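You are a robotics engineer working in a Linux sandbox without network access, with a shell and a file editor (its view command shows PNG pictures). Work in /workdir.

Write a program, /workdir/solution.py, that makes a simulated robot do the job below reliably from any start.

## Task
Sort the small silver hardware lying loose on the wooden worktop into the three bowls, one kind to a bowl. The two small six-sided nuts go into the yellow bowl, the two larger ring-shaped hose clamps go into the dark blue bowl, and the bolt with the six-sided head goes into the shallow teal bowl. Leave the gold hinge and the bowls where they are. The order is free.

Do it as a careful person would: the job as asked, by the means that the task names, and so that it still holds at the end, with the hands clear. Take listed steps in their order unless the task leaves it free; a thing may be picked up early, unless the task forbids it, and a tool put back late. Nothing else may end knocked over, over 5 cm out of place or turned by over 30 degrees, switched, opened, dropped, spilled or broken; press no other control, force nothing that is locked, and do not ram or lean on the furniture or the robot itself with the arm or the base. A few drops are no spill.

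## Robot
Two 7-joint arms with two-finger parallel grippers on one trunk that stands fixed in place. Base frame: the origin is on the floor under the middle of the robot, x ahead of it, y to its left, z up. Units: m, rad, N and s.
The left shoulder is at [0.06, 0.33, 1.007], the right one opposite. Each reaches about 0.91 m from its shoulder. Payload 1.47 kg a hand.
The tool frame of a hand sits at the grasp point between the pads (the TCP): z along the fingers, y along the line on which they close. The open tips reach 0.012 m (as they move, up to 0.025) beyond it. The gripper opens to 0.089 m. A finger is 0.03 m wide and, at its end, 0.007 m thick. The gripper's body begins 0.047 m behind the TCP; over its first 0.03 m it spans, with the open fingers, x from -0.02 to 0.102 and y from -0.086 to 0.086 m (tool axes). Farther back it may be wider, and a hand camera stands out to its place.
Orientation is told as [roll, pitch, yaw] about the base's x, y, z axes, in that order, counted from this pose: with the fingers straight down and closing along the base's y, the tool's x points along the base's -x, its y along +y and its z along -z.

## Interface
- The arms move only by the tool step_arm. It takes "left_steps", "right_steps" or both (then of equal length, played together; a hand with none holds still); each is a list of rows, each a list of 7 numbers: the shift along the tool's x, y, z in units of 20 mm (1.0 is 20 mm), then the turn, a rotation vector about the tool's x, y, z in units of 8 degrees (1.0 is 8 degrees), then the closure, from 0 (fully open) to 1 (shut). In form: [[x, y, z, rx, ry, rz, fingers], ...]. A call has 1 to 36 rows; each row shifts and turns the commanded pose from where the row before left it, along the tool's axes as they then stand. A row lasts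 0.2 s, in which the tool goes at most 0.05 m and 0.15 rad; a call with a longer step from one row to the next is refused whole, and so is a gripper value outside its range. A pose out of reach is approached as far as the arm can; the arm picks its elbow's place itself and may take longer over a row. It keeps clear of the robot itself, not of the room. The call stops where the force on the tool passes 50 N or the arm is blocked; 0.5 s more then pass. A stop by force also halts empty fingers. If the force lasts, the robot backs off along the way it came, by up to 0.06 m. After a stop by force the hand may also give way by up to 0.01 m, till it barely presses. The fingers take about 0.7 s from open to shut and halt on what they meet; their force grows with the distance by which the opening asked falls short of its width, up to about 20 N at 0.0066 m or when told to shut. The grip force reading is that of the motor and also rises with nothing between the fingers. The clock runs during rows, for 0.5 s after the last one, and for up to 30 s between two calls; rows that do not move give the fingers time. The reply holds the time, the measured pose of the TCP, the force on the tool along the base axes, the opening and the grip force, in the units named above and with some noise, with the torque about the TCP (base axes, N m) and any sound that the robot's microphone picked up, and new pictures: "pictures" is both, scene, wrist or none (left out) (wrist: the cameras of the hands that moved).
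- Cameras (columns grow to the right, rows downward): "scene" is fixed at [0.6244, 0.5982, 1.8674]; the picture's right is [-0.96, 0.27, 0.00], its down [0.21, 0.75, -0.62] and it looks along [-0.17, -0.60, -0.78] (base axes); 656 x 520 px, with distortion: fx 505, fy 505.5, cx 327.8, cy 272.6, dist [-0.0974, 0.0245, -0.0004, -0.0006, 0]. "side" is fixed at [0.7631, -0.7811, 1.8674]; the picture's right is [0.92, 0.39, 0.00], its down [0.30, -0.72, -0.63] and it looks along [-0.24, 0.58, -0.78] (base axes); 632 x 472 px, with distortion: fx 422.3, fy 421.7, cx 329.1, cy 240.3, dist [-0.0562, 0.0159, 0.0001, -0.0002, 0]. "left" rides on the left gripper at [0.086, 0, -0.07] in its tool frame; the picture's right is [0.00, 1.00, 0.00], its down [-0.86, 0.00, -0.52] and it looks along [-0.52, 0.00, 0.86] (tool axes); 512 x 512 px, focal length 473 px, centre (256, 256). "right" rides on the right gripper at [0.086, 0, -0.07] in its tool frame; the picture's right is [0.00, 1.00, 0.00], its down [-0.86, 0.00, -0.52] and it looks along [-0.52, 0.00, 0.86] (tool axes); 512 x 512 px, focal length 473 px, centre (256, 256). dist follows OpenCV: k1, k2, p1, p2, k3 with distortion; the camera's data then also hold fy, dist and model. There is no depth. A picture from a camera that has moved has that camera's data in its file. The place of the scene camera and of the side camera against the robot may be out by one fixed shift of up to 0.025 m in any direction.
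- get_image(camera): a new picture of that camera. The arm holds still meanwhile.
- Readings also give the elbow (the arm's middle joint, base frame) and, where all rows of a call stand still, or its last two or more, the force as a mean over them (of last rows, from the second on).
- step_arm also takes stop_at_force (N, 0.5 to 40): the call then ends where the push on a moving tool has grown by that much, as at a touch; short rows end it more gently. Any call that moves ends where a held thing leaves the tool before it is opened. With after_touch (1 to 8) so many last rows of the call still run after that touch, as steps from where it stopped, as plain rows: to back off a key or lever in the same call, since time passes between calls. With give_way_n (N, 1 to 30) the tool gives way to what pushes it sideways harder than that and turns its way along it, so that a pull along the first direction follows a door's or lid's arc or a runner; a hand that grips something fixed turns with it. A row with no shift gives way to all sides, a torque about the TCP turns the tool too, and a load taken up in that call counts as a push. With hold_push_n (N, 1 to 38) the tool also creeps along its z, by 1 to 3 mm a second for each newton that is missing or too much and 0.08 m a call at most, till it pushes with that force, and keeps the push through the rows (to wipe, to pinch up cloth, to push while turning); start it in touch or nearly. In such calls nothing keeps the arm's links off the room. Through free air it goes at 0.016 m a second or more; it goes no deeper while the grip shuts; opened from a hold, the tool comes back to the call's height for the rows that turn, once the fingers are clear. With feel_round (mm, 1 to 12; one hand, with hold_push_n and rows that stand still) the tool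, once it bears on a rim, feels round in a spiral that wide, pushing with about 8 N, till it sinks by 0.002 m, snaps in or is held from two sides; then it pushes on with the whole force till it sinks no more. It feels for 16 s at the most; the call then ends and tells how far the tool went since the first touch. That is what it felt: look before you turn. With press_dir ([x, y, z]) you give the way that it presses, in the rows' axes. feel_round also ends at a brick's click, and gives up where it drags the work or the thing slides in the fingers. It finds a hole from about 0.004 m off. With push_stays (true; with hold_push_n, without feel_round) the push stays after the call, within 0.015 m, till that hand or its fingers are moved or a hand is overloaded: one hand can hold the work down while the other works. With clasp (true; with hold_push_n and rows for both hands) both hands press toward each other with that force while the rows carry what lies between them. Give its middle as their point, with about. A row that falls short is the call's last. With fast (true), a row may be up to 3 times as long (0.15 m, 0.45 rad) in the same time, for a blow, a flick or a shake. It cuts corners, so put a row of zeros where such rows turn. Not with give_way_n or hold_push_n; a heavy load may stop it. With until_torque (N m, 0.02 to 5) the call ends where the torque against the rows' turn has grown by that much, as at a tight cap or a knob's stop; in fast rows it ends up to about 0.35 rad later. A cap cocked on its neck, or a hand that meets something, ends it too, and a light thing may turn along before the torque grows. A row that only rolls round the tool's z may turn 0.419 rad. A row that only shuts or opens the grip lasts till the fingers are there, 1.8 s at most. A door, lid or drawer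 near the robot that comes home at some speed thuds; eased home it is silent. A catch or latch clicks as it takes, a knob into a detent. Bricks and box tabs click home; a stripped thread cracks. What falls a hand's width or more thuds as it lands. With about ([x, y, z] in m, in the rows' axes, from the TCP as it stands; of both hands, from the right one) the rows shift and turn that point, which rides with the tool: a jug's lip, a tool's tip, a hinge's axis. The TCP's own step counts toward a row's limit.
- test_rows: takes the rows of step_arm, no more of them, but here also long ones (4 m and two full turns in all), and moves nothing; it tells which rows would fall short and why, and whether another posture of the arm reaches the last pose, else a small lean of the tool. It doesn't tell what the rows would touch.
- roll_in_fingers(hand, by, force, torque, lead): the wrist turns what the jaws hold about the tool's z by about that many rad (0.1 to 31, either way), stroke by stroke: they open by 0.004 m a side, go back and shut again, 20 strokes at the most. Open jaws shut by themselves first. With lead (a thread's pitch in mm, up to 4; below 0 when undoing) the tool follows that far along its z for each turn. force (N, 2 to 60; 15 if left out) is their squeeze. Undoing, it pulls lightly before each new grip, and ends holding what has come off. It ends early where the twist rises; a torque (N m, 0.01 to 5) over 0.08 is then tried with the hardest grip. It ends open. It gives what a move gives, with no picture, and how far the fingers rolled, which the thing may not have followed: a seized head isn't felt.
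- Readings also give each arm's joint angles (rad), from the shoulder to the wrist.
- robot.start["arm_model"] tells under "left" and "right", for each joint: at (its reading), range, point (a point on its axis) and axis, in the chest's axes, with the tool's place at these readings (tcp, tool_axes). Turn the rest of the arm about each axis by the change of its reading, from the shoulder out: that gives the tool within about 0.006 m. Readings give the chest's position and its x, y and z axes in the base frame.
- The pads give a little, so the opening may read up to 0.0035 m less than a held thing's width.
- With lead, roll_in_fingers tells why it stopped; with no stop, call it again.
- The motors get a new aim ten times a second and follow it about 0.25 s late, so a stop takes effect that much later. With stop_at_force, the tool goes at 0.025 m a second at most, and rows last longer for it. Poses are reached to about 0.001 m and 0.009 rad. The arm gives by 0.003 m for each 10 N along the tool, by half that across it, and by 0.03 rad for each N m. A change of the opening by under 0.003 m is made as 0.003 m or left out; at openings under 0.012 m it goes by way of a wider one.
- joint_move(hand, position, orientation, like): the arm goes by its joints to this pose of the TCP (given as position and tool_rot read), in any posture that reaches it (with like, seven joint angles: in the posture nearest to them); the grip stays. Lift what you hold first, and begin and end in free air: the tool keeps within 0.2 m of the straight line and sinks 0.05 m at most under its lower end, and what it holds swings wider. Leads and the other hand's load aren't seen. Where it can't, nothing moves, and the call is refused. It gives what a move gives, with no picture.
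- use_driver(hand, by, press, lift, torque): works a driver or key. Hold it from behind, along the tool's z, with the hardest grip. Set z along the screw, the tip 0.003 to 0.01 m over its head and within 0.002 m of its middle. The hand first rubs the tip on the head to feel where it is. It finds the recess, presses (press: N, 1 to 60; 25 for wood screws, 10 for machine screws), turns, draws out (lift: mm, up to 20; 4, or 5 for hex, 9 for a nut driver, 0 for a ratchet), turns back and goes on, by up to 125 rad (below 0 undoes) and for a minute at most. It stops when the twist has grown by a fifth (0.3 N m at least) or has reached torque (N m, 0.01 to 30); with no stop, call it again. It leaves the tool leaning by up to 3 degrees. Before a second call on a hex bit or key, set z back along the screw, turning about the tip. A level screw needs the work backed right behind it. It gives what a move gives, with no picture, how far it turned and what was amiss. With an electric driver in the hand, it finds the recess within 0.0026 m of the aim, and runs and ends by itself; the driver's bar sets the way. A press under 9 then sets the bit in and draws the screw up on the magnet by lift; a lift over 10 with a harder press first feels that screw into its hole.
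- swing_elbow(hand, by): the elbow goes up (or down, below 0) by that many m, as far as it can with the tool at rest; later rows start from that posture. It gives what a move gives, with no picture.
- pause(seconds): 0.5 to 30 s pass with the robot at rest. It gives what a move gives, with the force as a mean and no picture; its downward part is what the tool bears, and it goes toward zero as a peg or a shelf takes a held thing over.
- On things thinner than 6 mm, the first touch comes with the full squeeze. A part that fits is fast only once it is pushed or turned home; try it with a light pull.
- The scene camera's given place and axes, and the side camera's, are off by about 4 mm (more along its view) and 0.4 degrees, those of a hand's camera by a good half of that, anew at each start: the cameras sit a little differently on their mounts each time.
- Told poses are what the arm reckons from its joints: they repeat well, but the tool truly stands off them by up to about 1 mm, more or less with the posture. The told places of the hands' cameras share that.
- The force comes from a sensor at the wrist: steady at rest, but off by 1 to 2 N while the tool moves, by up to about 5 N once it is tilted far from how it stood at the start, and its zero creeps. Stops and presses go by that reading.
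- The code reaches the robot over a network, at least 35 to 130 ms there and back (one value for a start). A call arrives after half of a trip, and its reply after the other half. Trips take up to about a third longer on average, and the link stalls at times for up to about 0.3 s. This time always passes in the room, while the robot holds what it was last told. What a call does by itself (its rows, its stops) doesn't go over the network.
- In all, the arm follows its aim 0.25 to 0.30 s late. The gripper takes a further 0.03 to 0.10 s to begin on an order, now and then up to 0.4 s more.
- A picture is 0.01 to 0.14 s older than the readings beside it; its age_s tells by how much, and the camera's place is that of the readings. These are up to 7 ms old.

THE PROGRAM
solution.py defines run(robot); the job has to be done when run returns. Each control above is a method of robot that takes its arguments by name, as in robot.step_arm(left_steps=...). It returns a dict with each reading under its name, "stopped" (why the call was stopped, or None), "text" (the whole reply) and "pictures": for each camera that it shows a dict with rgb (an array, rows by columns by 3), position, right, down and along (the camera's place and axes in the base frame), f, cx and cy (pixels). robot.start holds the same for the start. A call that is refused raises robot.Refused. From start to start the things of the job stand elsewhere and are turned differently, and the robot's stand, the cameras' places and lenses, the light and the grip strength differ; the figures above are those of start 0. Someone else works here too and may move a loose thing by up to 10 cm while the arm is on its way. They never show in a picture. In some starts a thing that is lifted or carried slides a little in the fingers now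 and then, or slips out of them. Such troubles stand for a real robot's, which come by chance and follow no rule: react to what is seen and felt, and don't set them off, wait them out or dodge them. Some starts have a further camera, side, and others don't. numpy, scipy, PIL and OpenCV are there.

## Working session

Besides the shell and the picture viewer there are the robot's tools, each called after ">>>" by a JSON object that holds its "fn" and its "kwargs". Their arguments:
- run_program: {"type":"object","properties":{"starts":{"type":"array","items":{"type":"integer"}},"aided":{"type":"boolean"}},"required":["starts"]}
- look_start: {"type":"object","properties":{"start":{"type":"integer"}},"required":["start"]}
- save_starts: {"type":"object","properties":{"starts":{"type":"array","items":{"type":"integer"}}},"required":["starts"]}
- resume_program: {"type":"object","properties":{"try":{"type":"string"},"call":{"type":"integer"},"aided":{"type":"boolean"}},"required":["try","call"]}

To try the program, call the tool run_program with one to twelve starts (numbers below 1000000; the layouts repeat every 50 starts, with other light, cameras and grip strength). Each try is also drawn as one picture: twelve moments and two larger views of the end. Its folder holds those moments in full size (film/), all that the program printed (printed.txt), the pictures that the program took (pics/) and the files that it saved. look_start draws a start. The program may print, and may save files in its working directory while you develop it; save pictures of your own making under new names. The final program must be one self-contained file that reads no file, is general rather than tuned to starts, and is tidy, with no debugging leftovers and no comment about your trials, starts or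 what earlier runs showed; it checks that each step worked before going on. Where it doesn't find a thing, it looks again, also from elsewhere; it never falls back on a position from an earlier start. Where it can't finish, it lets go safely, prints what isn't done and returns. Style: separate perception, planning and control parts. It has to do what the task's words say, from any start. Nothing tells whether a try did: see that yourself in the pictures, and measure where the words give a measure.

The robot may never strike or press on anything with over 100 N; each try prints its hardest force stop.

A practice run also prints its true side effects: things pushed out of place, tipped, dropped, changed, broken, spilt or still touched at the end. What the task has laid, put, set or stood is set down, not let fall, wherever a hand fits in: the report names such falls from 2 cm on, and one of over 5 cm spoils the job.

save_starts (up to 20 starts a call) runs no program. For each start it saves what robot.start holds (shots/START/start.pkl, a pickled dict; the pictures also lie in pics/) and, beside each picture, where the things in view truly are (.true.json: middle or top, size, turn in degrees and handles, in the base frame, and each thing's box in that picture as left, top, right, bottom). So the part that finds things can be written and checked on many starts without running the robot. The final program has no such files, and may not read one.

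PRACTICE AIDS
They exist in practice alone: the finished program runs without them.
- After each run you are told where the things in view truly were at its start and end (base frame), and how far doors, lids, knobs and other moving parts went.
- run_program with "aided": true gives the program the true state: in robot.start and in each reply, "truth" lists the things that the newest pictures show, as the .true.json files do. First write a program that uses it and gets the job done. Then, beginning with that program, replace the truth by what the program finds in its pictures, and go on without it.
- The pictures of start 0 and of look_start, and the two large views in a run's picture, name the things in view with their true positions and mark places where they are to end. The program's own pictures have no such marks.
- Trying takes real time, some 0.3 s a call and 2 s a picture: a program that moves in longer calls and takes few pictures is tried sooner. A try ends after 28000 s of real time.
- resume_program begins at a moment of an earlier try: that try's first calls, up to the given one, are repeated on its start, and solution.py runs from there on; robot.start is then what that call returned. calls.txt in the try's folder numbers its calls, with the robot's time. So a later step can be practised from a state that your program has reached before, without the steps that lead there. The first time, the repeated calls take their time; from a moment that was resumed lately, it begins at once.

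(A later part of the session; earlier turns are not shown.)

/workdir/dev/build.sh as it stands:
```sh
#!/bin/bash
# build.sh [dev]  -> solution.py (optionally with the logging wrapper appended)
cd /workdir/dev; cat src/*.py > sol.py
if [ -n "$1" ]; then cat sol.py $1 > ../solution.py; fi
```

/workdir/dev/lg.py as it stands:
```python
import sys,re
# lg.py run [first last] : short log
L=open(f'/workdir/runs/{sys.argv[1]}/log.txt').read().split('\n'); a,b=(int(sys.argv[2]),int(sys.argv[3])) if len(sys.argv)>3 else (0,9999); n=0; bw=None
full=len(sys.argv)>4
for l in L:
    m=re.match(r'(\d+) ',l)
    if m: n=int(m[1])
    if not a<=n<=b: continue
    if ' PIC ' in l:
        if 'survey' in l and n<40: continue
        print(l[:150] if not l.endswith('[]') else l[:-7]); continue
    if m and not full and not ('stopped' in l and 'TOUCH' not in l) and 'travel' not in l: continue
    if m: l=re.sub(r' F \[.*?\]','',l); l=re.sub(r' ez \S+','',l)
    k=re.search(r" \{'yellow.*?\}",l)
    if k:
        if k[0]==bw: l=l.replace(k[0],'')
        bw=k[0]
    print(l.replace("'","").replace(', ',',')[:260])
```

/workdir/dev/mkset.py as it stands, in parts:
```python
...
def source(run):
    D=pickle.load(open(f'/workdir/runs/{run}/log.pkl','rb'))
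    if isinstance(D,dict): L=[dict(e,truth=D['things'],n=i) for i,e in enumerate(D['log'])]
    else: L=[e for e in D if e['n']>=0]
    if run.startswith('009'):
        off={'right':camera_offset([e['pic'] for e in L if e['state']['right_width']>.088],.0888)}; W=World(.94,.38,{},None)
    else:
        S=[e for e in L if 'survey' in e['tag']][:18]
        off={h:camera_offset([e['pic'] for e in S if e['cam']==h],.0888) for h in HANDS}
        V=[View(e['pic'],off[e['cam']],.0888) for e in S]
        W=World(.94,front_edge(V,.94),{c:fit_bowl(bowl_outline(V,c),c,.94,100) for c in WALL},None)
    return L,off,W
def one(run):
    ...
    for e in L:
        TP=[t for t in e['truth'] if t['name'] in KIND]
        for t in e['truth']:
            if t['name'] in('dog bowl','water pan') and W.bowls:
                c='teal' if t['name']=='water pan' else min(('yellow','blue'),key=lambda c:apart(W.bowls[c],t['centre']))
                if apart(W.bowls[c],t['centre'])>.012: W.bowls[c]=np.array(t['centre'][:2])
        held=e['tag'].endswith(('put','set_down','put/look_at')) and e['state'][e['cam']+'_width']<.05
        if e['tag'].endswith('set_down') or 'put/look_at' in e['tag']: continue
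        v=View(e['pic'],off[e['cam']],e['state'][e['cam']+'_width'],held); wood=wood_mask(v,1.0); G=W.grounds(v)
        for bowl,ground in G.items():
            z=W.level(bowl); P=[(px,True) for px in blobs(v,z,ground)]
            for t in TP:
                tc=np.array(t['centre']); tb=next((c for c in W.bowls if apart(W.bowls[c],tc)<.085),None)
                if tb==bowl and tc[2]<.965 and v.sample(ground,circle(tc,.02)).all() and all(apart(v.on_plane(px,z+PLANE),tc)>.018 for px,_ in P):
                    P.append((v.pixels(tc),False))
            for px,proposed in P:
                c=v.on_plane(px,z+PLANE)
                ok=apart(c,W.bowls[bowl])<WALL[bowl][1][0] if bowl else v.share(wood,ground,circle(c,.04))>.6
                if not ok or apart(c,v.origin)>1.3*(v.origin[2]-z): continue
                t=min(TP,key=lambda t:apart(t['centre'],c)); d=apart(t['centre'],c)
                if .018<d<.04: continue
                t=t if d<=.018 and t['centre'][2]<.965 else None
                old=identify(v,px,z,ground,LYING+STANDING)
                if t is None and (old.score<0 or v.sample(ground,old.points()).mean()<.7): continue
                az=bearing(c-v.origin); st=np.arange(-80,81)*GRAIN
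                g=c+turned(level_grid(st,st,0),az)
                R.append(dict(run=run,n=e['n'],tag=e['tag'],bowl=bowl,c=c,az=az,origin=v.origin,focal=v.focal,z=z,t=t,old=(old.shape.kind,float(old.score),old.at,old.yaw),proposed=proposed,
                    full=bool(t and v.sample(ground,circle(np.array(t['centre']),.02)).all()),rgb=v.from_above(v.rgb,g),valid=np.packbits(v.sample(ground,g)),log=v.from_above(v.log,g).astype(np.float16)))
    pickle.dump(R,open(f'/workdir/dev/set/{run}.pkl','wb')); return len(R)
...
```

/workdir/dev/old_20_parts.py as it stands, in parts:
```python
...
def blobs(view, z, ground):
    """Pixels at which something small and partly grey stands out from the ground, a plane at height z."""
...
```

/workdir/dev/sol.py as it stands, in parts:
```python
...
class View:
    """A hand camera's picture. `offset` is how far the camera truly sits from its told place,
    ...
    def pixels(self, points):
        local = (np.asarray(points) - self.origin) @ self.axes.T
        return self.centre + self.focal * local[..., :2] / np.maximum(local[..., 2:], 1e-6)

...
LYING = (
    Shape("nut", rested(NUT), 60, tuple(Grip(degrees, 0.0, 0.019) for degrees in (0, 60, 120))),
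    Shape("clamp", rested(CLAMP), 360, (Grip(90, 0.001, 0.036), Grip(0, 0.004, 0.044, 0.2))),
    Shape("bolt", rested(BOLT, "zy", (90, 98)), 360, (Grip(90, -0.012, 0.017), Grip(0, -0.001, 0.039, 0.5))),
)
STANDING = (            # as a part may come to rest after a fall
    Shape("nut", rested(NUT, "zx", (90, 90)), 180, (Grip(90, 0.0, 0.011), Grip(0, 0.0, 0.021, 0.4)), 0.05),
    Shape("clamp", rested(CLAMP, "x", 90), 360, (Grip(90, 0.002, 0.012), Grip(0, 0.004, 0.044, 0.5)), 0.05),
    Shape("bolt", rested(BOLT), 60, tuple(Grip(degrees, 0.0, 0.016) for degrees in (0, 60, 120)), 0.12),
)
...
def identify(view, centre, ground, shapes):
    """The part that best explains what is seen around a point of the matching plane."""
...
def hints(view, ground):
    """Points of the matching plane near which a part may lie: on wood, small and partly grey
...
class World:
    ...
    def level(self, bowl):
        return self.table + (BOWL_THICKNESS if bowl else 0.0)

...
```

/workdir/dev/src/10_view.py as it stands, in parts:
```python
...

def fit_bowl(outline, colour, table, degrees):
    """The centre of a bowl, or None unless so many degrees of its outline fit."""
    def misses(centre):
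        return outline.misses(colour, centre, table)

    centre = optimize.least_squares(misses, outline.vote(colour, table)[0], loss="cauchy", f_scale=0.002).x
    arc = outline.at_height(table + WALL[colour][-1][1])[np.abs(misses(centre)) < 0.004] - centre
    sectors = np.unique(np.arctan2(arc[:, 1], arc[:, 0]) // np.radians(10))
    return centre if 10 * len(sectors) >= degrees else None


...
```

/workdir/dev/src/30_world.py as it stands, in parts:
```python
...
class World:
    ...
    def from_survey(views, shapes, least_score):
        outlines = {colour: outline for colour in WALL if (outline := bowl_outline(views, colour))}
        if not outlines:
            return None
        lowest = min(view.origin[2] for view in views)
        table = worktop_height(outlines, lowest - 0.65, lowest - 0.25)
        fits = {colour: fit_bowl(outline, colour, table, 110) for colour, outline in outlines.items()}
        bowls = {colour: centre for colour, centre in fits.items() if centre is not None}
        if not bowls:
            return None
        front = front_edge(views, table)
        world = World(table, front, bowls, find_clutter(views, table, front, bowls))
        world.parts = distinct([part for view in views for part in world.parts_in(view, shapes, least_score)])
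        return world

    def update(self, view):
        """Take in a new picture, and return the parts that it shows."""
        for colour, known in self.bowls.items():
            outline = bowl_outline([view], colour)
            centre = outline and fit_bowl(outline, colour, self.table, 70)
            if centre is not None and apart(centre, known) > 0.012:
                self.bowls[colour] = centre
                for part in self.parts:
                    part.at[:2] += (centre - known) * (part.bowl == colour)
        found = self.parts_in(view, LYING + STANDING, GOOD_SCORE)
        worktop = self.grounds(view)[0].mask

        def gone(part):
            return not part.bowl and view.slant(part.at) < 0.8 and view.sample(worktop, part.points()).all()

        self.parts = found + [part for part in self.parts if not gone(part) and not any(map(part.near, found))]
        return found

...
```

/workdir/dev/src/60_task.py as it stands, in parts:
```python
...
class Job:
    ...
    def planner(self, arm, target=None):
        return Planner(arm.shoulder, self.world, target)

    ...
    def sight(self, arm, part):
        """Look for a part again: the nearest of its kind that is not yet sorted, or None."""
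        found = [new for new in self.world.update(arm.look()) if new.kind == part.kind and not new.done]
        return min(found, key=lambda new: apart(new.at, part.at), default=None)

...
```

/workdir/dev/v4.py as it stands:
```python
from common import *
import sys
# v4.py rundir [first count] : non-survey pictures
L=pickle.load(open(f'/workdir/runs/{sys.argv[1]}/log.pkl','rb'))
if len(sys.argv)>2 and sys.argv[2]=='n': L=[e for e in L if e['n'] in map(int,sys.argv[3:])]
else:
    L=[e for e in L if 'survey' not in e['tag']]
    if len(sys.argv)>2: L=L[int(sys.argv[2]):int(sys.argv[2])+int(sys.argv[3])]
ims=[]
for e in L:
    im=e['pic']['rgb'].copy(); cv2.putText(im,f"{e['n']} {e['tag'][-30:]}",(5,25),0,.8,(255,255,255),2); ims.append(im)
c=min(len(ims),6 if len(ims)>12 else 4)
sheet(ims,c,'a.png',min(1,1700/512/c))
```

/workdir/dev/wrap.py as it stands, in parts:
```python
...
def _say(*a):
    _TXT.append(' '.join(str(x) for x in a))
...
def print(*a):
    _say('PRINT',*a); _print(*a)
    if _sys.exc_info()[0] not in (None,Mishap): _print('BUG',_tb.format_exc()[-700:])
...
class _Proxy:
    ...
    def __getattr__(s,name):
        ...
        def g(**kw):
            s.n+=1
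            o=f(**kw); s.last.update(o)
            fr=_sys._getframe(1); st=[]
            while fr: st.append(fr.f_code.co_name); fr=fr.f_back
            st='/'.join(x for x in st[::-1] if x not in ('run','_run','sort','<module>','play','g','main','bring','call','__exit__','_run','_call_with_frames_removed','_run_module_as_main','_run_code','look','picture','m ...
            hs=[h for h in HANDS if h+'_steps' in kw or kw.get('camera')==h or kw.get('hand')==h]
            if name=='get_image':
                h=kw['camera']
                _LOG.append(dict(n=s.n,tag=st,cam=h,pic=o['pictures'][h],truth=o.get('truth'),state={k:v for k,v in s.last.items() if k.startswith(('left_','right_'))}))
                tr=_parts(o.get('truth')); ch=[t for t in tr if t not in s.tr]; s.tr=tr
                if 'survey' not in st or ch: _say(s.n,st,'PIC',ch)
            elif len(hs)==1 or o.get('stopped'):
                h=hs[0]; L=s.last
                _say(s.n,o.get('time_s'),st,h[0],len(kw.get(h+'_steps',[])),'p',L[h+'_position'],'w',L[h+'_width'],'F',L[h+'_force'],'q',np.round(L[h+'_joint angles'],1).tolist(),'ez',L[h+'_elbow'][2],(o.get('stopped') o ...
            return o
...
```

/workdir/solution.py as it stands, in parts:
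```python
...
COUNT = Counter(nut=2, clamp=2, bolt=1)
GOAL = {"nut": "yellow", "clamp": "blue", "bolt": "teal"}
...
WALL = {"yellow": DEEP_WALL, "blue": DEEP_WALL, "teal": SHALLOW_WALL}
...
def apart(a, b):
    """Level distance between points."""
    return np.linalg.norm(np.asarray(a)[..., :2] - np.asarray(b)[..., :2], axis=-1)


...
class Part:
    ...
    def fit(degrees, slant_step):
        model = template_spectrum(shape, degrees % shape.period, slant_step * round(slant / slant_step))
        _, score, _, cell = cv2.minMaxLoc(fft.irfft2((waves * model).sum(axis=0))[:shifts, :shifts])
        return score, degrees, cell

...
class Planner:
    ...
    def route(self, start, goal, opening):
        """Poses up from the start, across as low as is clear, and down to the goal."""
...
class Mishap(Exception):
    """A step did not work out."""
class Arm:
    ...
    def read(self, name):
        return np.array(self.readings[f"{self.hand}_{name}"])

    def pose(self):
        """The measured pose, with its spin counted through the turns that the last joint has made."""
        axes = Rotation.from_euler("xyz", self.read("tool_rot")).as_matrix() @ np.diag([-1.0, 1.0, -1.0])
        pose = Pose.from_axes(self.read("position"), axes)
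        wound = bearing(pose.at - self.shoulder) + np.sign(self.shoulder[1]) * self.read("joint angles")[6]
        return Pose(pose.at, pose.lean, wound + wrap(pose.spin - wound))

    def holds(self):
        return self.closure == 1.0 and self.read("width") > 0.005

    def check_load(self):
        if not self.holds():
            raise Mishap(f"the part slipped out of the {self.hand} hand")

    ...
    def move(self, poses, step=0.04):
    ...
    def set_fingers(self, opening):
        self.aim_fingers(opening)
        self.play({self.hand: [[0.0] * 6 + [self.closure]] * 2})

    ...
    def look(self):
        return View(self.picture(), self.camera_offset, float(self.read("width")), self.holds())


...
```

```bash
cd /workdir/dev; python - <<'E'
p='src/10_view.py'; s=open(p).read()
s=s.replace('''def fit_bowl(outline, colour, table, degrees):
    """The centre of a bowl, or None unless so many degrees of its outline fit."""''','''def fit_bowl(outline, colour, table):
    """The centre of a bowl, and how many degrees of its outline fit."""''')
s=s.replace('''    sectors = np.unique(np.arctan2(arc[:, 1], arc[:, 0]) // np.radians(10))
    return centre if 10 * len(sectors) >= degrees else None''','''    return centre, 10 * len(np.unique(np.arctan2(arc[:, 1], arc[:, 0]) // np.radians(10)))''')
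open(p,'w').write(s)
p='src/30_world.py'; s=open(p).read()
s=s.replace('''fit_bowl(outline, colour, table, 110) for''','''fit_bowl(outline, colour, table) for''')
s=s.replace('''for colour, centre in fits.items() if centre is not None}''','''for colour, (centre, degrees) in fits.items() if degrees >= 110}''')
s=s.replace('''            centre = outline and fit_bowl(outline, colour, self.table, 70)
            if centre is not None and apart(centre, known) > 0.012:
''','''            centre, degrees = fit_bowl(outline, colour, self.table) if outline else (known, 0)
            if degrees >= 70 and apart(centre, known) > (0.012 if degrees < 180 else 0.005):
''')
open(p,'w').write(s)
p='src/60_task.py'; s=open(p).read()
s=s.replace('''        found = [new for new in self.world.update(arm.look()) if new.kind == part.kind and not new.done]
''','''        before = dict(self.world.bowls)
        found = [new for new in self.world.update(arm.look()) if new.kind == part.kind and not new.done]
        if any(apart(centre, before[colour]) > 0.02 for colour, centre in self.world.bowls.items()):
            raise Mishap("a bowl has been moved")
''')
open(p,'w').write(s)
p='mkset.py'; s=open(p).read(); s=s.replace(".94,100) for",".94)[0] for"); open(p,'w').write(s)
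p='wrap.py'; s=open(p).read(); s=s.replace("'bring','call',","'bring','call','work_off',"); open(p,'w').write(s)
E
cat wrap.py > drop.py; cat >> drop.py <<'E'
# forced drops along the way
_rng=None; _drops={}
_travel=Job.travel
def _t(self,arm,goal):
    global _rng
    if _rng is None: _rng=np.random.default_rng(int(1e4*abs(arm.robot.start['left_position'][0]+arm.robot.start['pictures']['left']['rgb'].mean())))
    fr=_sys._getframe(1)
    if fr.f_code.co_name=='put' and arm.holds():
        k=fr.f_locals['part'].kind
        if _drops.get(k,0)<COUNT[k]+1 and _rng.random()<.75:
            _drops[k]=_drops.get(k,0)+1
            R=self.planner(arm).route(arm.pose(),goal,float(arm.read('width')))
            w=np.array([.15+sum(np.exp(-((apart(p.at,c)-WALL[n][-1][0])/.025)**2)*(1 if n==GOAL[k] else 2)+(n!=GOAL[k])*(apart(p.at,c)<.1) for n,c in self.world.bowls.items()) for p in R])
            i=_rng.choice(len(R),p=w/w.sum()); arm.move(R[:i+1]); _say('   DROP',k,arm.pose().at); arm.set_fingers(arm.read('width')+.015); arm.set_fingers(0.); arm.check_load()
    _travel(self,arm,goal)
Job.travel=_t
_p2=_print
def _print(*a):
    if 'slipped' not in str(a[0]): _p2(*a)
E
./build.sh drop.py; python -c "import ast;ast.parse(open('../solution.py').read())"
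```

```text
(no output)
```

>>> {"fn": "run_program", "kwargs": {"starts": [50,51,52,53,54,55], "aided": true}}

```text
start 50: the program ran to its end; ended at 787 s after 297 calls; force stops 0; side effects: none; picture: runs/012_start50/film.png
truly, at the start (base frame, m): hex nut middle [0.495, 0.334, 0.945], turned -128.0 degrees; dog bowl middle [0.479, 0.041, 0.975], turned 158.0 degrees; hex nut middle [0.544, -0.592, 0.945], turned 81.0 degrees; hose clamp middle [0.556, 0.256, 0.946], turned -18.0 degrees; dog bowl middle [0.53, -0.202, 0.975], turned -90.0 degrees; hose clamp middle [0.558, -0.505, 0.946], turned 87.0 degrees; hex bolt middle [0.652, -0.347, 0.949], turned 129.0 degrees; water pan middle [0.76, -0.092, 0.968], turned -90.0 degrees; butt hinge middle [0.79, 0.168, 0.945], turned -60.0 degrees
truly, at the end (base frame, m): hex nut middle [0.505, 0.016, 0.949], turned 175.0 degrees; dog bowl middle [0.479, 0.041, 0.975], turned 158.0 degrees; hex nut middle [0.512, -0.088, 0.945], turned 82.0 degrees; hose clamp middle [0.535, -0.173, 0.95], turned 88.0 degrees; dog bowl middle [0.53, -0.202, 0.975], turned -90.0 degrees; hose clamp middle [0.565, -0.198, 0.95], turned -160.0 degrees; hex bolt middle [0.698, -0.162, 0.949], turned -54.0 degrees; water pan middle [0.76, -0.092, 0.968], turned -90.0 degrees
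Mishap: the nut is not where it was.
Mishap: the nut is not where it was.
Mishap: the nut is not where it was.
Mishap: the nut is not where it was.
Mishap: the nut is not where it was.
Mishap: the bolt is not where it was.
Not done: 1 of 2 nut(s) not seen in the yellow bowl.
Not done: 1 of 1 bolt(s) not seen in the teal bowl.

start 51: the program ran to its end; ended at 392 s after 180 calls; force stops 0; side effects: none; picture: runs/012_start51/film.png
truly, at the start (base frame, m): hex nut middle [0.625, 0.264, 0.945], turned 41.0 degrees; dog bowl middle [0.53, 0.108, 0.975], turned 0.0 degrees; hex nut middle [0.562, -0.505, 0.945], turned -100.0 degrees; hose clamp middle [0.673, 0.168, 0.946], turned -135.0 degrees; dog bowl middle [0.501, -0.137, 0.975], turned -8.0 degrees; hose clamp middle [0.759, -0.359, 0.946], turned -28.0 degrees; hex bolt middle [0.575, -0.31, 0.949], turned 66.0 degrees; water pan middle [0.76, -0.002, 0.968], turned -90.0 degrees
truly, at the end (base frame, m): hex nut middle [0.51, 0.13, 0.949], turned -17.0 degrees; dog bowl middle [0.53, 0.108, 0.975], turned 0.0 degrees; hex nut middle [0.575, 0.122, 0.949], turned 10.0 degrees; hose clamp middle [0.491, -0.167, 0.95], turned 180.0 degrees; dog bowl middle [0.501, -0.137, 0.975], turned -8.0 degrees; hose clamp middle [0.526, -0.11, 0.95], turned 48.0 degrees; hex bolt middle [0.761, 0.004, 0.953], turned 114.0 degrees; water pan middle [0.76, -0.002, 0.968], turned -90.0 degrees
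Done: all parts lie in their bowls.

start 52: the program ran to its end; ended at 324 s after 164 calls; force stops 0; side effects: none; picture: runs/012_start52/film.png
truly, at the start (base frame, m): hex nut middle [0.533, 0.189, 0.945], turned -168.0 degrees; dog bowl middle [0.53, 0.042, 0.975], turned 0.0 degrees; hex nut middle [0.601, -0.524, 0.945], turned 108.0 degrees; hose clamp middle [0.649, 0.362, 0.946], turned 36.0 degrees; dog bowl middle [0.487, -0.207, 0.975], turned 60.0 degrees; hose clamp middle [0.69, -0.307, 0.946], turned -108.0 degrees; hex bolt middle [0.766, -0.481, 0.949], turned 150.0 degrees; water pan middle [0.76, -0.068, 0.968], turned -90.0 degrees
truly, at the end (base frame, m): hex nut middle [0.504, 0.074, 0.949], turned -12.0 degrees; dog bowl middle [0.53, 0.042, 0.975], turned 0.0 degrees; hex nut middle [0.553, 0.063, 0.949], turned -171.0 degrees; hose clamp middle [0.48, -0.24, 0.95], turned -104.0 degrees; dog bowl middle [0.487, -0.207, 0.975], turned 60.0 degrees; hose clamp middle [0.539, -0.196, 0.95], turned -162.0 degrees; hex bolt middle [0.762, -0.066, 0.949], turned 25.0 degrees; water pan middle [0.76, -0.068, 0.968], turned -90.0 degrees
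Done: all parts lie in their bowls.

start 53: the program ran to its end; ended at 789 s after 350 calls; force stops 0; side effects: none; picture: runs/012_start53/film.png
truly, at the start (base frame, m): hex nut middle [0.649, 0.337, 0.945], turned -18.0 degrees; dog bowl middle [0.472, 0.113, 0.975], turned 168.0 degrees; hex nut middle [0.514, -0.356, 0.945], turned -109.0 degrees; hose clamp middle [0.762, 0.331, 0.946], turned -39.0 degrees; dog bowl middle [0.482, -0.175, 0.975], turned 91.0 degrees; hose clamp middle [0.745, -0.483, 0.946], turned 26.0 degrees; hex bolt middle [0.675, -0.194, 0.949], turned -13.0 degrees; water pan middle [0.76, -0.03, 0.968], turned -90.0 degrees
truly, at the end (base frame, m): hex nut middle [0.462, 0.094, 0.954], turned 164.0 degrees; dog bowl middle [0.472, 0.113, 0.975], turned 168.0 degrees; hex nut middle [0.536, -0.161, 0.954], turned -30.0 degrees; hose clamp middle [0.472, -0.144, 0.95], turned 68.0 degrees; dog bowl middle [0.482, -0.172, 0.975], turned 91.0 degrees; hose clamp middle [0.532, -0.158, 0.95], turned -159.0 degrees; hex bolt middle [0.684, -0.068, 0.953], turned 72.0 degrees; water pan middle [0.76, -0.03, 0.968], turned -90.0 degrees; line spool middle [0.71, -0.59, 0.951], turned -90.0 degrees
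Mishap: the nut cannot be taken with the right hand.
Mishap: the nut is not where it was.
Mishap: the nut is not where it was.
Mishap: the bolt is not where it was.
Mishap: the bolt is not where it was.
Not done: 1 of 2 nut(s) not seen in the yellow bowl.
Not done: 1 of 1 bolt(s) not seen in the teal bowl.

start 54: the program ran to its end; ended at 399 s after 191 calls; force stops 0; side effects: none; picture: runs/012_start54/film.png
truly, at the start (base frame, m): hex nut middle [0.44, 0.341, 0.945], turned -99.0 degrees; dog bowl middle [0.499, 0.12, 0.975], turned -91.0 degrees; hex nut middle [0.535, -0.539, 0.945], turned -119.0 degrees; hose clamp middle [0.743, 0.155, 0.946], turned 57.0 degrees; dog bowl middle [0.497, -0.137, 0.975], turned -70.0 degrees; hose clamp middle [0.451, -0.356, 0.946], turned -32.0 degrees; hex bolt middle [0.664, -0.456, 0.949], turned -102.0 degrees; water pan middle [0.76, -0.02, 0.968], turned -90.0 degrees
truly, at the end (base frame, m): hex nut middle [0.524, 0.177, 0.949], turned -109.0 degrees; dog bowl middle [0.499, 0.12, 0.975], turned -91.0 degrees; hex nut middle [0.477, 0.093, 0.954], turned 45.0 degrees; hose clamp middle [0.531, -0.146, 0.95], turned -23.0 degrees; dog bowl middle [0.497, -0.137, 0.975], turned -70.0 degrees; hose clamp middle [0.469, -0.176, 0.95], turned -134.0 degrees; hex bolt middle [0.766, -0.017, 0.953], turned 33.0 degrees; water pan middle [0.76, -0.02, 0.968], turned -90.0 degrees; line spool middle [0.71, -0.59, 0.951], turned -90.0 degrees
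Mishap: the nut is not where it was.
Done: all parts lie in their bowls.

start 55: the program ran to its end; ended at 831 s after 372 calls; force stops 0; side effects: none; picture: runs/012_start55/film.png
truly, at the start (base frame, m): hex nut middle [0.439, 0.46, 0.945], turned -59.0 degrees; dog bowl middle [0.483, 0.15, 0.975], turned -19.0 degrees; hex nut middle [0.456, -0.456, 0.945], turned 26.0 degrees; hose clamp middle [0.655, 0.336, 0.946], turned 122.0 degrees; dog bowl middle [0.629, -0.237, 0.975], turned -169.0 degrees; hose clamp middle [0.479, -0.259, 0.946], turned -78.0 degrees; hex bolt middle [0.728, -0.397, 0.949], turned -162.0 degrees; water pan middle [0.76, 0.016, 0.968], turned -90.0 degrees
truly, at the end (base frame, m): hex nut middle [0.462, 0.181, 0.949], turned -6.0 degrees; dog bowl middle [0.483, 0.15, 0.975], turned -19.0 degrees; hex nut middle [0.531, 0.161, 0.949], turned 11.0 degrees; hose clamp middle [0.573, -0.248, 0.966], turned 11.0 degrees; dog bowl middle [0.629, -0.237, 0.975], turned -169.0 degrees; hose clamp middle [0.661, -0.227, 0.95], turned -81.0 degrees; hex bolt middle [0.707, -0.435, 0.96], turned -86.0 degrees; water pan middle [0.76, 0.016, 0.968], turned -90.0 degrees; line spool middle [0.71, -0.49, 0.951], turned -90.0 degrees
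Mishap: the clamp is not where it was.
Mishap: the clamp is not where it was.
Mishap: the clamp could not be pinned down.
Mishap: the clamp is not where it was.
Mishap: the bolt is not where it was.
Mishap: the bolt is not where it was.
Mishap: the bolt is not where it was.
Not done: 1 of 1 bolt(s) not seen in the teal bowl.
```

```bash
cd /workdir/dev; python lg.py 012_start50 | grep -v travel | grep -E "DROP|CHOOSE|PRINT|SURVEY|line_up/sight|check_bowls" | awk '/DROP/{d=1} d' | cut -c1-170 | tail -62
```

```text
51 line_up/sight
   DROP bolt [ 0.7131 -0.1969  1.0635]
PRINT Mishap: the part slipped out of the right hand.
   CHOOSE 4.2 (right,[(nut0,[0.5426,-0.1713],229,0.87,blue)],yellow)
63 line_up/sight PIC [('hinge', [0.79, 0.168, 0.945], -60.0, 0)]
66 line_up/sight
   DROP nut [ 0.5226 -0.0849  1.0651]
PRINT Mishap: the part slipped out of the right hand.
   CHOOSE 24.5 (right,[(clamp1,[0.5581,-0.5099],450,0.64,None)],blue)
78 line_up/sight
81 line_up/sight
   CHOOSE 29.4 (left,[(nut0,[0.4933,0.3345],-128,0.79,None)],yellow)
100 line_up/sight PIC [('hinge', [0.79, 0.168, 0.945], -60.0, 0)]
103 line_up/sight
   CHOOSE 3.8 (left,[(clamp1,[0.5504,0.2572],-19,0.66,None)],blue)
121 line_up/sight
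124 line_up/sight
   DROP clamp [ 0.5318 -0.0899  1.0631]
PRINT Mishap: the part slipped out of the left hand.
   CHOOSE 22.0 (left,[(nut0,[0.5115,-0.0877],202,0.74,None)],yellow)
136 line_up/sight
PRINT Mishap: the nut is not where it was.
   CHOOSE 25.3 (left,[(nut0,[0.5111,-0.0879],140,0.74,None)],yellow)
140 line_up/sight PIC [('hinge', [0.79, 0.168, 0.945], -60.0, 0)]
PRINT Mishap: the nut is not where it was.
   CHOOSE 31.3 (left,[(nut0,[0.5115,-0.0878],145,0.72,None)],yellow)
144 line_up/sight PIC [('hinge', [0.79, 0.168, 0.945], -60.0, 0)]
PRINT Mishap: the nut is not where it was.
   CHOOSE 26.6 (right,[(nut0,[0.5112,-0.0882],141,0.76,None)],yellow)
149 line_up/sight PIC [('hinge', [0.79, 0.168, 0.945], -60.0, 0)]
PRINT Mishap: the nut is not where it was.
   CHOOSE 29.2 (right,[(nut0,[0.5131,-0.0892],-99,0.62,None)],yellow)
153 line_up/sight PIC [('hinge', [0.79, 0.168, 0.945], -60.0, 0)]
PRINT Mishap: the nut is not where it was.
   CHOOSE 0.0 None
157 check_bowls/look_at PIC [('hinge', [0.79, 0.168, 0.945], -60.0, 0)]
159 check_bowls/look_at
161 check_bowls/look_at PIC [('hinge', [0.79, 0.168, 0.945], -60.0, 0)]
   CHOOSE 0.0 None
   SURVEY 19.6 0.9392 0.378 {yellow: [0.479,0.041],blue: [0.531,-0.203],teal: [0.76,-0.093]} [(nut0,[0.51,-0.0874],-99,0.81,None),(clamp1,[0.569,-0.1979],199,0.68,blue),(
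   CHOOSE 0.0 None
202 check_bowls/look_at
205 check_bowls/look_at
207 check_bowls/look_at PIC [('hinge', [0.79, 0.168, 0.945], -60.0, 0)]
   CHOOSE 0.0 None
   SURVEY 16.2 0.9389 0.378 [(nut0,[0.513,-0.0897],141,0.7,None),(clamp1,[0.5692,-0.1982],196,0.67,blue),(clamp1,[0.5351,-0.1778],90,0.55,blue),(nut0,[0.5055,0.0145],114,
   CHOOSE 16.5 (left,[(bolt2,[0.7813,0.1788],299,0.19,None)],teal)
241 line_up/sight
PRINT Mishap: the bolt is not where it was.
   CHOOSE 0.0 None
245 check_bowls/look_at
248 check_bowls/look_at
250 check_bowls/look_at PIC [('hinge', [0.79, 0.168, 0.945], -60.0, 0)]
   CHOOSE 0.0 None
   SURVEY 17.6 0.9391 0.378 [(nut0,[0.5127,-0.0892],-97,0.8,None),(nut0,[0.5058,0.015],173,0.69,yellow),(clamp1,[0.5696,-0.1975],196,0.68,blue),(clamp1,[0.5353,-0.1778],4
   CHOOSE 0.0 None
291 check_bowls/look_at
294 check_bowls/look_at
296 check_bowls/look_at PIC [('hinge', [0.79, 0.168, 0.945], -60.0, 0)]
   CHOOSE 0.0 None
PRINT Not done: 1 of 2 nut(s) not seen in the yellow bowl.
PRINT Not done: 1 of 1 bolt(s) not seen in the teal bowl.
```

```bash
cd /workdir/dev; python lg.py 012_start53 | grep -E "DROP|PRINT|check_bowls/look_at( PIC|$)" | cut -c1-60 | tr '\n' ';' | cut -c1-900; echo; python lg.py 012_start55 | grep -E "DROP|PRINT|^[0-9]+ look_at" | cut -c1-130 | tr '\n' ';'; python v4.py 012_start50 n 136 149 161 241; cp a.png b.png
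```

```text
PRINT Mishap: the part slipped out of the right hand.;   DROP nut [0.5518 0.1813 1.0655];PRINT Mishap: the part slipped out of the left hand.;   DROP nut [0.5318 0.1867 1.0672];PRINT Mishap: the part slipped out of the left hand.;   DROP clamp [ 0.5523 -0.079   1.0658];PRINT Mishap: the part slipped out of the left hand.;   DROP clamp [ 0.7201 -0.4698  1.068 ];PRINT Mishap: the part slipped out of the right hand.;   DROP bolt [ 0.6904 -0.1406  1.0676];PRINT Mishap: the part slipped out of the right hand.;   DROP clamp [ 0.5024 -0.086   1.0672];PRINT Mishap: the part slipped out of the right hand.;173 check_bowls/look_at PIC [('hinge', [0.79, 0.23, 0.945], ;175 check_bowls/look_at;177 check_bowls/look_at PIC [('hinge', [0.79, 0.23, 0.945], ;PRINT Mishap: the nut cannot be taken with the right hand.;PRINT Mishap: the nut is not where it was.;228 check_bowls/look_at PIC [('hinge', [0.79, 0.

   DROP nut [0.4961 0.0479 1.064 ];46 look_at PIC [('nut', [0.425, 0.034, 0.95], 106.0, 90)];PRINT Mishap: the part slipped out of the right hand.;   DROP nut [0.4844 0.2404 1.0643];62 look_at PIC [('nut', [0.462, 0.181, 0.949], -6.0, 180)];PRINT Mishap: the part slipped out of the left hand.;   DROP clamp [0.6409 0.0639 1.0636];77 look_at PIC [('clamp', [0.607, 0.066, 0.958], 90.0, 90)];PRINT Mishap: the part slipped out of the left hand.;91 look_at PIC [('bolt', [0.745, -0.408, 0.945], 75.0, 147)];PRINT Mishap: the part slipped out of the right hand.;   DROP clamp [ 0.4699 -0.26    1.0654];106 look_at PIC [('clamp', [0.489, -0.236, 0.946], -98.0, 0)];PRINT Mishap: the part slipped out of the right hand.;   DROP bolt [ 0.7342 -0.385   1.065 ];142 look_at PIC [('bolt', [0.707, -0.435, 0.96], -86.0, 60)];PRINT Mishap: the part slipped out of the right hand.;193 look_at;PRINT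 Mishap: the clamp is not where it was.;   DROP nut [0.4519 0.0656 1.065 ];209 look_at PIC [('nut', [0.531, 0.161, 0.949], 11.0, 0)];PRINT Mishap: the part slipped out of the left hand.;214 look_at;PRINT Mishap: the clamp is not where it was.;228 look_at;PRINT Mishap: the clamp could not be pinned down.;238 look_at;PRINT Mishap: the clamp is not where it was.;   DROP clamp [ 0.5958 -0.2434  1.0652];266 look_at PIC [('clamp', [0.573, -0.248, 0.966], 11.0, 90), ('clamp', [0.661, -0.227, 0.95], -81.0, 0)];PRINT Mishap: the part slipped out of the right hand.;310 look_at;PRINT Mishap: the bolt is not where it was.;360 look_at;PRINT Mishap: the bolt is not where it was.;364 look_at;PRINT Mishap: the bolt is not where it was.;PRINT Not done: 1 of 1 bolt(s) not seen in the teal bowl.;
```

```bash
cd /workdir/dev; python v4.py 012_start53 n 175 177 173 228; cp a.png c.png; python v4.py 012_start55 n 142 266 213 227; python -c "
import cv2,numpy as np
I=[cv2.imread(n) for n in ('b.png','c.png','a.png')]; print([i.shape for i in I])
cv2.imwrite('a.png',np.vstack([cv2.copyMakeBorder(i,0,0,0,1700-i.shape[1],0) if i.shape[1]<=1700 else i[:,:1700] for i in I]))";python lg.py 012_start55 186 240 | grep -E "CHOOSE|SEEN|sight|PRINT" | cut -c1-200
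```

```text
[(425, 1700, 3), (425, 1700, 3), (512, 1024, 3)]
191 line_up/sight
   SEEN 0.7 [] {yellow: [0.484,0.149],blue: [0.629,-0.236],teal: [0.76,0.016]}
   SEEN 0.8 [(nut3,[0.4254,0.0334],-130,0.43,None),(nut0,[0.4632,0.1787],175,0.64,yellow),(clamp4,[0.6063,0.0651],89,0.35,None)]
PRINT Mishap: the clamp is not where it was.
   CHOOSE 5.3 (left,[(nut3,[0.4254,0.0334],-130,0.43,None)],yellow)
196 line_up/sight
   SEEN 0.4 [(nut3,[0.4191,0.0241],51,0.43,None)]
199 line_up/sight
   SEEN 0.4 [(nut3,[0.4205,0.0261],52,0.43,None)]
   SEEN 1.3 [(nut0,[0.4616,0.1795],114,0.72,yellow),(nut0,[0.5311,0.1602],72,0.63,yellow),(clamp4,[0.6072,0.0636],97,0.53,None)]
PRINT Mishap: the part slipped out of the left hand.
   CHOOSE 6.0 (right,[(clamp4,[0.6072,0.0636],97,0.53,None)],blue)
212 line_up/sight PIC [('hinge', [0.79, 0.276, 0.945], -60.0, 0)]
   SEEN 0.6 []
   SEEN 1.2 [(nut0,[0.5309,0.161],131,0.63,yellow),(nut0,[0.4633,0.1804],169,0.72,yellow),(clamp4,[0.6056,0.0636],88,0.38,None)]
PRINT Mishap: the clamp is not where it was.
   CHOOSE 7.3 (right,[(clamp4,[0.6056,0.0636],88,0.38,None)],blue)
216 line_up/sight
   SEEN 0.6 [(clamp4,[0.6082,0.0635],95,0.44,None)]
218 line_up/sight
   SEEN 0.7 [(clamp4,[0.6076,0.0691],269,0.44,None)]
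220 line_up/sight
   SEEN 0.3 [(clamp4,[0.6077,0.0633],96,0.49,None)]
222 line_up/sight
   SEEN 0.4 [(clamp4,[0.6079,0.0691],269,0.49,None)]
224 line_up/sight
   SEEN 0.4 [(clamp4,[0.608,0.0633],96,0.49,None)]
226 line_up/sight
   SEEN 0.4 [(clamp4,[0.6086,0.061],449,0.49,None)]
   SEEN 1.4 [(nut0,[0.5302,0.1608],133,0.63,yellow),(nut0,[0.4622,0.1788],170,0.72,yellow),(clamp4,[0.6061,0.0714],-92,0.49,None)]
PRINT Mishap: the clamp could not be pinned down.
   CHOOSE 7.3 (right,[(clamp4,[0.6061,0.0714],-92,0.49,None)],blue)
230 line_up/sight
   SEEN 0.7 [(clamp4,[0.6078,0.0623],444,0.49,None)]
233 line_up/sight
   SEEN 0.5 []
236 line_up/sight
   SEEN 0.5 []
   SEEN 1.3 [(nut0,[0.5302,0.161],130,0.63,yellow),(clamp4,[0.6059,0.0717],-93,0.39,None),(nut0,[0.4633,0.1803],172,0.72,yellow)]
PRINT Mishap: the clamp is not where it was.
   CHOOSE 7.5 (right,[(clamp4,[0.6059,0.0717],-93,0.39,None)],blue)
240 line_up/sight
   SEEN 0.5 [(clamp4,[0.6075,0.0664],269,0.42,None)]
```

View /workdir/dev/a.png

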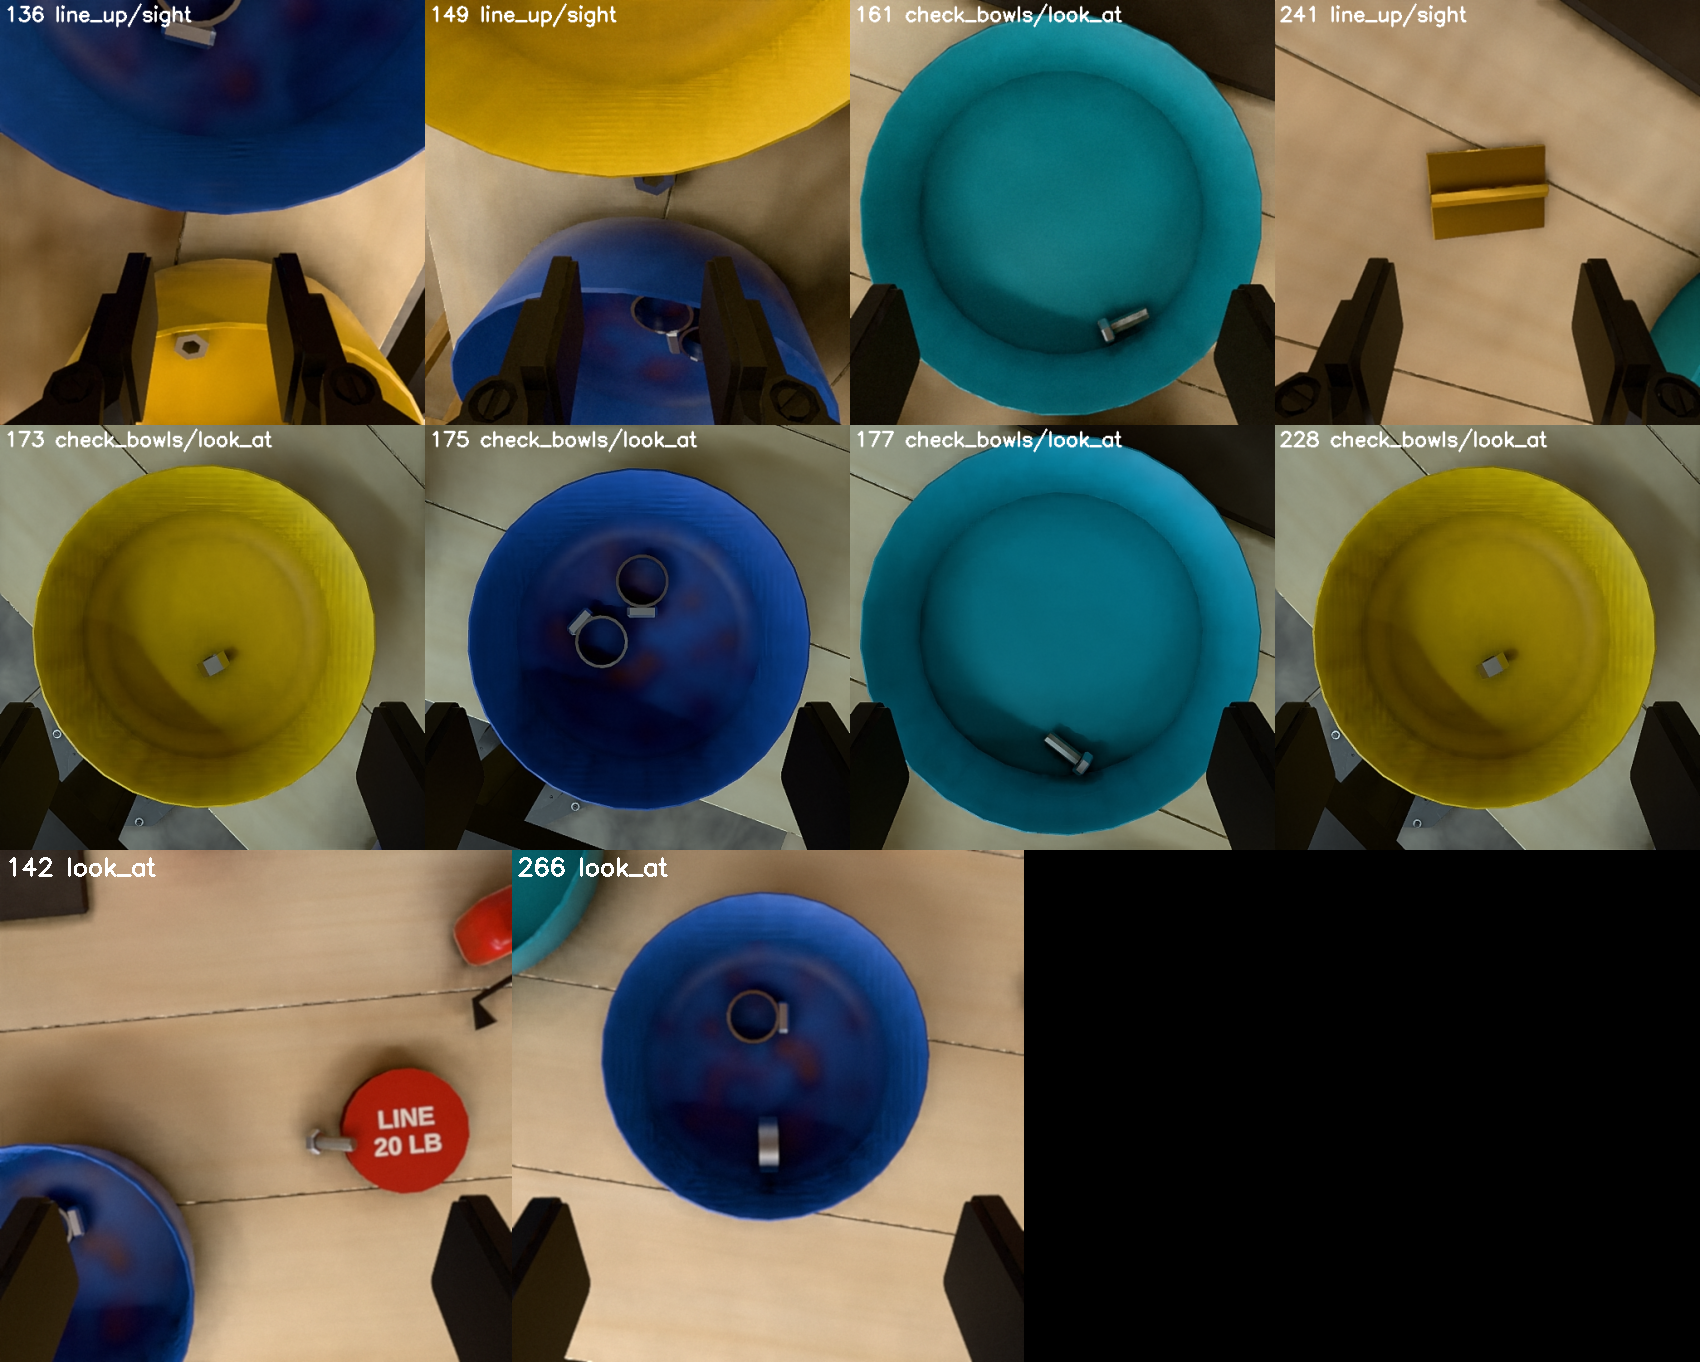

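```bash
cd /workdir/dev; grep -h "left the tool" ../runs/0{07,10,11,12}_*/log.txt | awk '{print $3,$5,$7,$8,$9}' | sed 's/work_off.//' | paste -sd' ' ; grep -h "left the tool" ../runs/0{07,10,11,12}_*/log.txt | grep -o "row [0-9]*" | paste -sd' '
python - <<'E'
s=open('mkset.py').read()
s=s.replace('''        for bowl,ground in G.items():
            z=W.level(bowl); P=[(px,True) for px in blobs(v,z,ground)]''','''        for g0 in G:
            bowl,ground,z=g0.bowl,g0.mask,g0.z; P=[(v.pixels(h),True) for h in hints(v,g0)]''')
s=s.replace("identify(v,px,z,ground,LYING+STANDING)","identify(v,c,g0,LYING+STANDING)").replace("<.085),None)","<WALL[c][1][0]-.003),None)").replace("t['centre'][2]<.965 else","t['centre'][2]<.967 else")
s=s.replace("if t is None and (old.score<0 or","if t is None and (old.score<.05 or").replace("v=View(e['pic'],off[e['cam']],e['state'][e['cam']+'_width'],held);","if 'survey' in e['tag'] and e['n']%3: continue\n        v=View(e['pic'],off[e['cam']],e['state'][e['cam']+'_width'],held);")
open('mkset.py','w').write(s)
E
time python mkset.py '012_*'
```

```text
pick 6 [0.6804, 0.1781, 1.0522] the arm not get there put_back/travel 9 [0.7363, -0.0736, 1.0648] the arm not get there pick 6 [0.7567, 0.3405, 1.0247] the arm not get there pick 6 [0.7341, 0.1542, 1.0265] pick 6 [0.6573, 0.3348, 1.0412] put/travel 9 [0.5855, -0.1271, 1.064] pick 6 [0.5903, -0.0361, 1.0512] pick 6 [0.6778, -0.3977, 1.0485] the arm not get there pick 6 [0.5252, -0.2918, 1.031] pick 6 [0.7249, -0.3772, 1.0279] pick 6 [0.7464, 0.5499, 1.0276] put/travel 21 [0.6477, -0.4421, 1.0672] pick 6 [0.636, -0.4828, 1.0481] put/_t 6 [0.6441, -0.1669, 1.0655] put/_t/travel 20 [0.4998, -0.2435, 1.0662] pick 6 [0.7347, -0.3946, 1.052]
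row 6 row 6 row 1 row 1 row 5 row 5 row 5 row 6 row 7 row 6 row 6 row 6 row 5 row 5 row 5 row 4 row 6 row 3 row 6 row 6
[197, 47, 52, 176, 56, 191]
real	1m58.407s
user	3m12.821s
sys	0m2.263s
```

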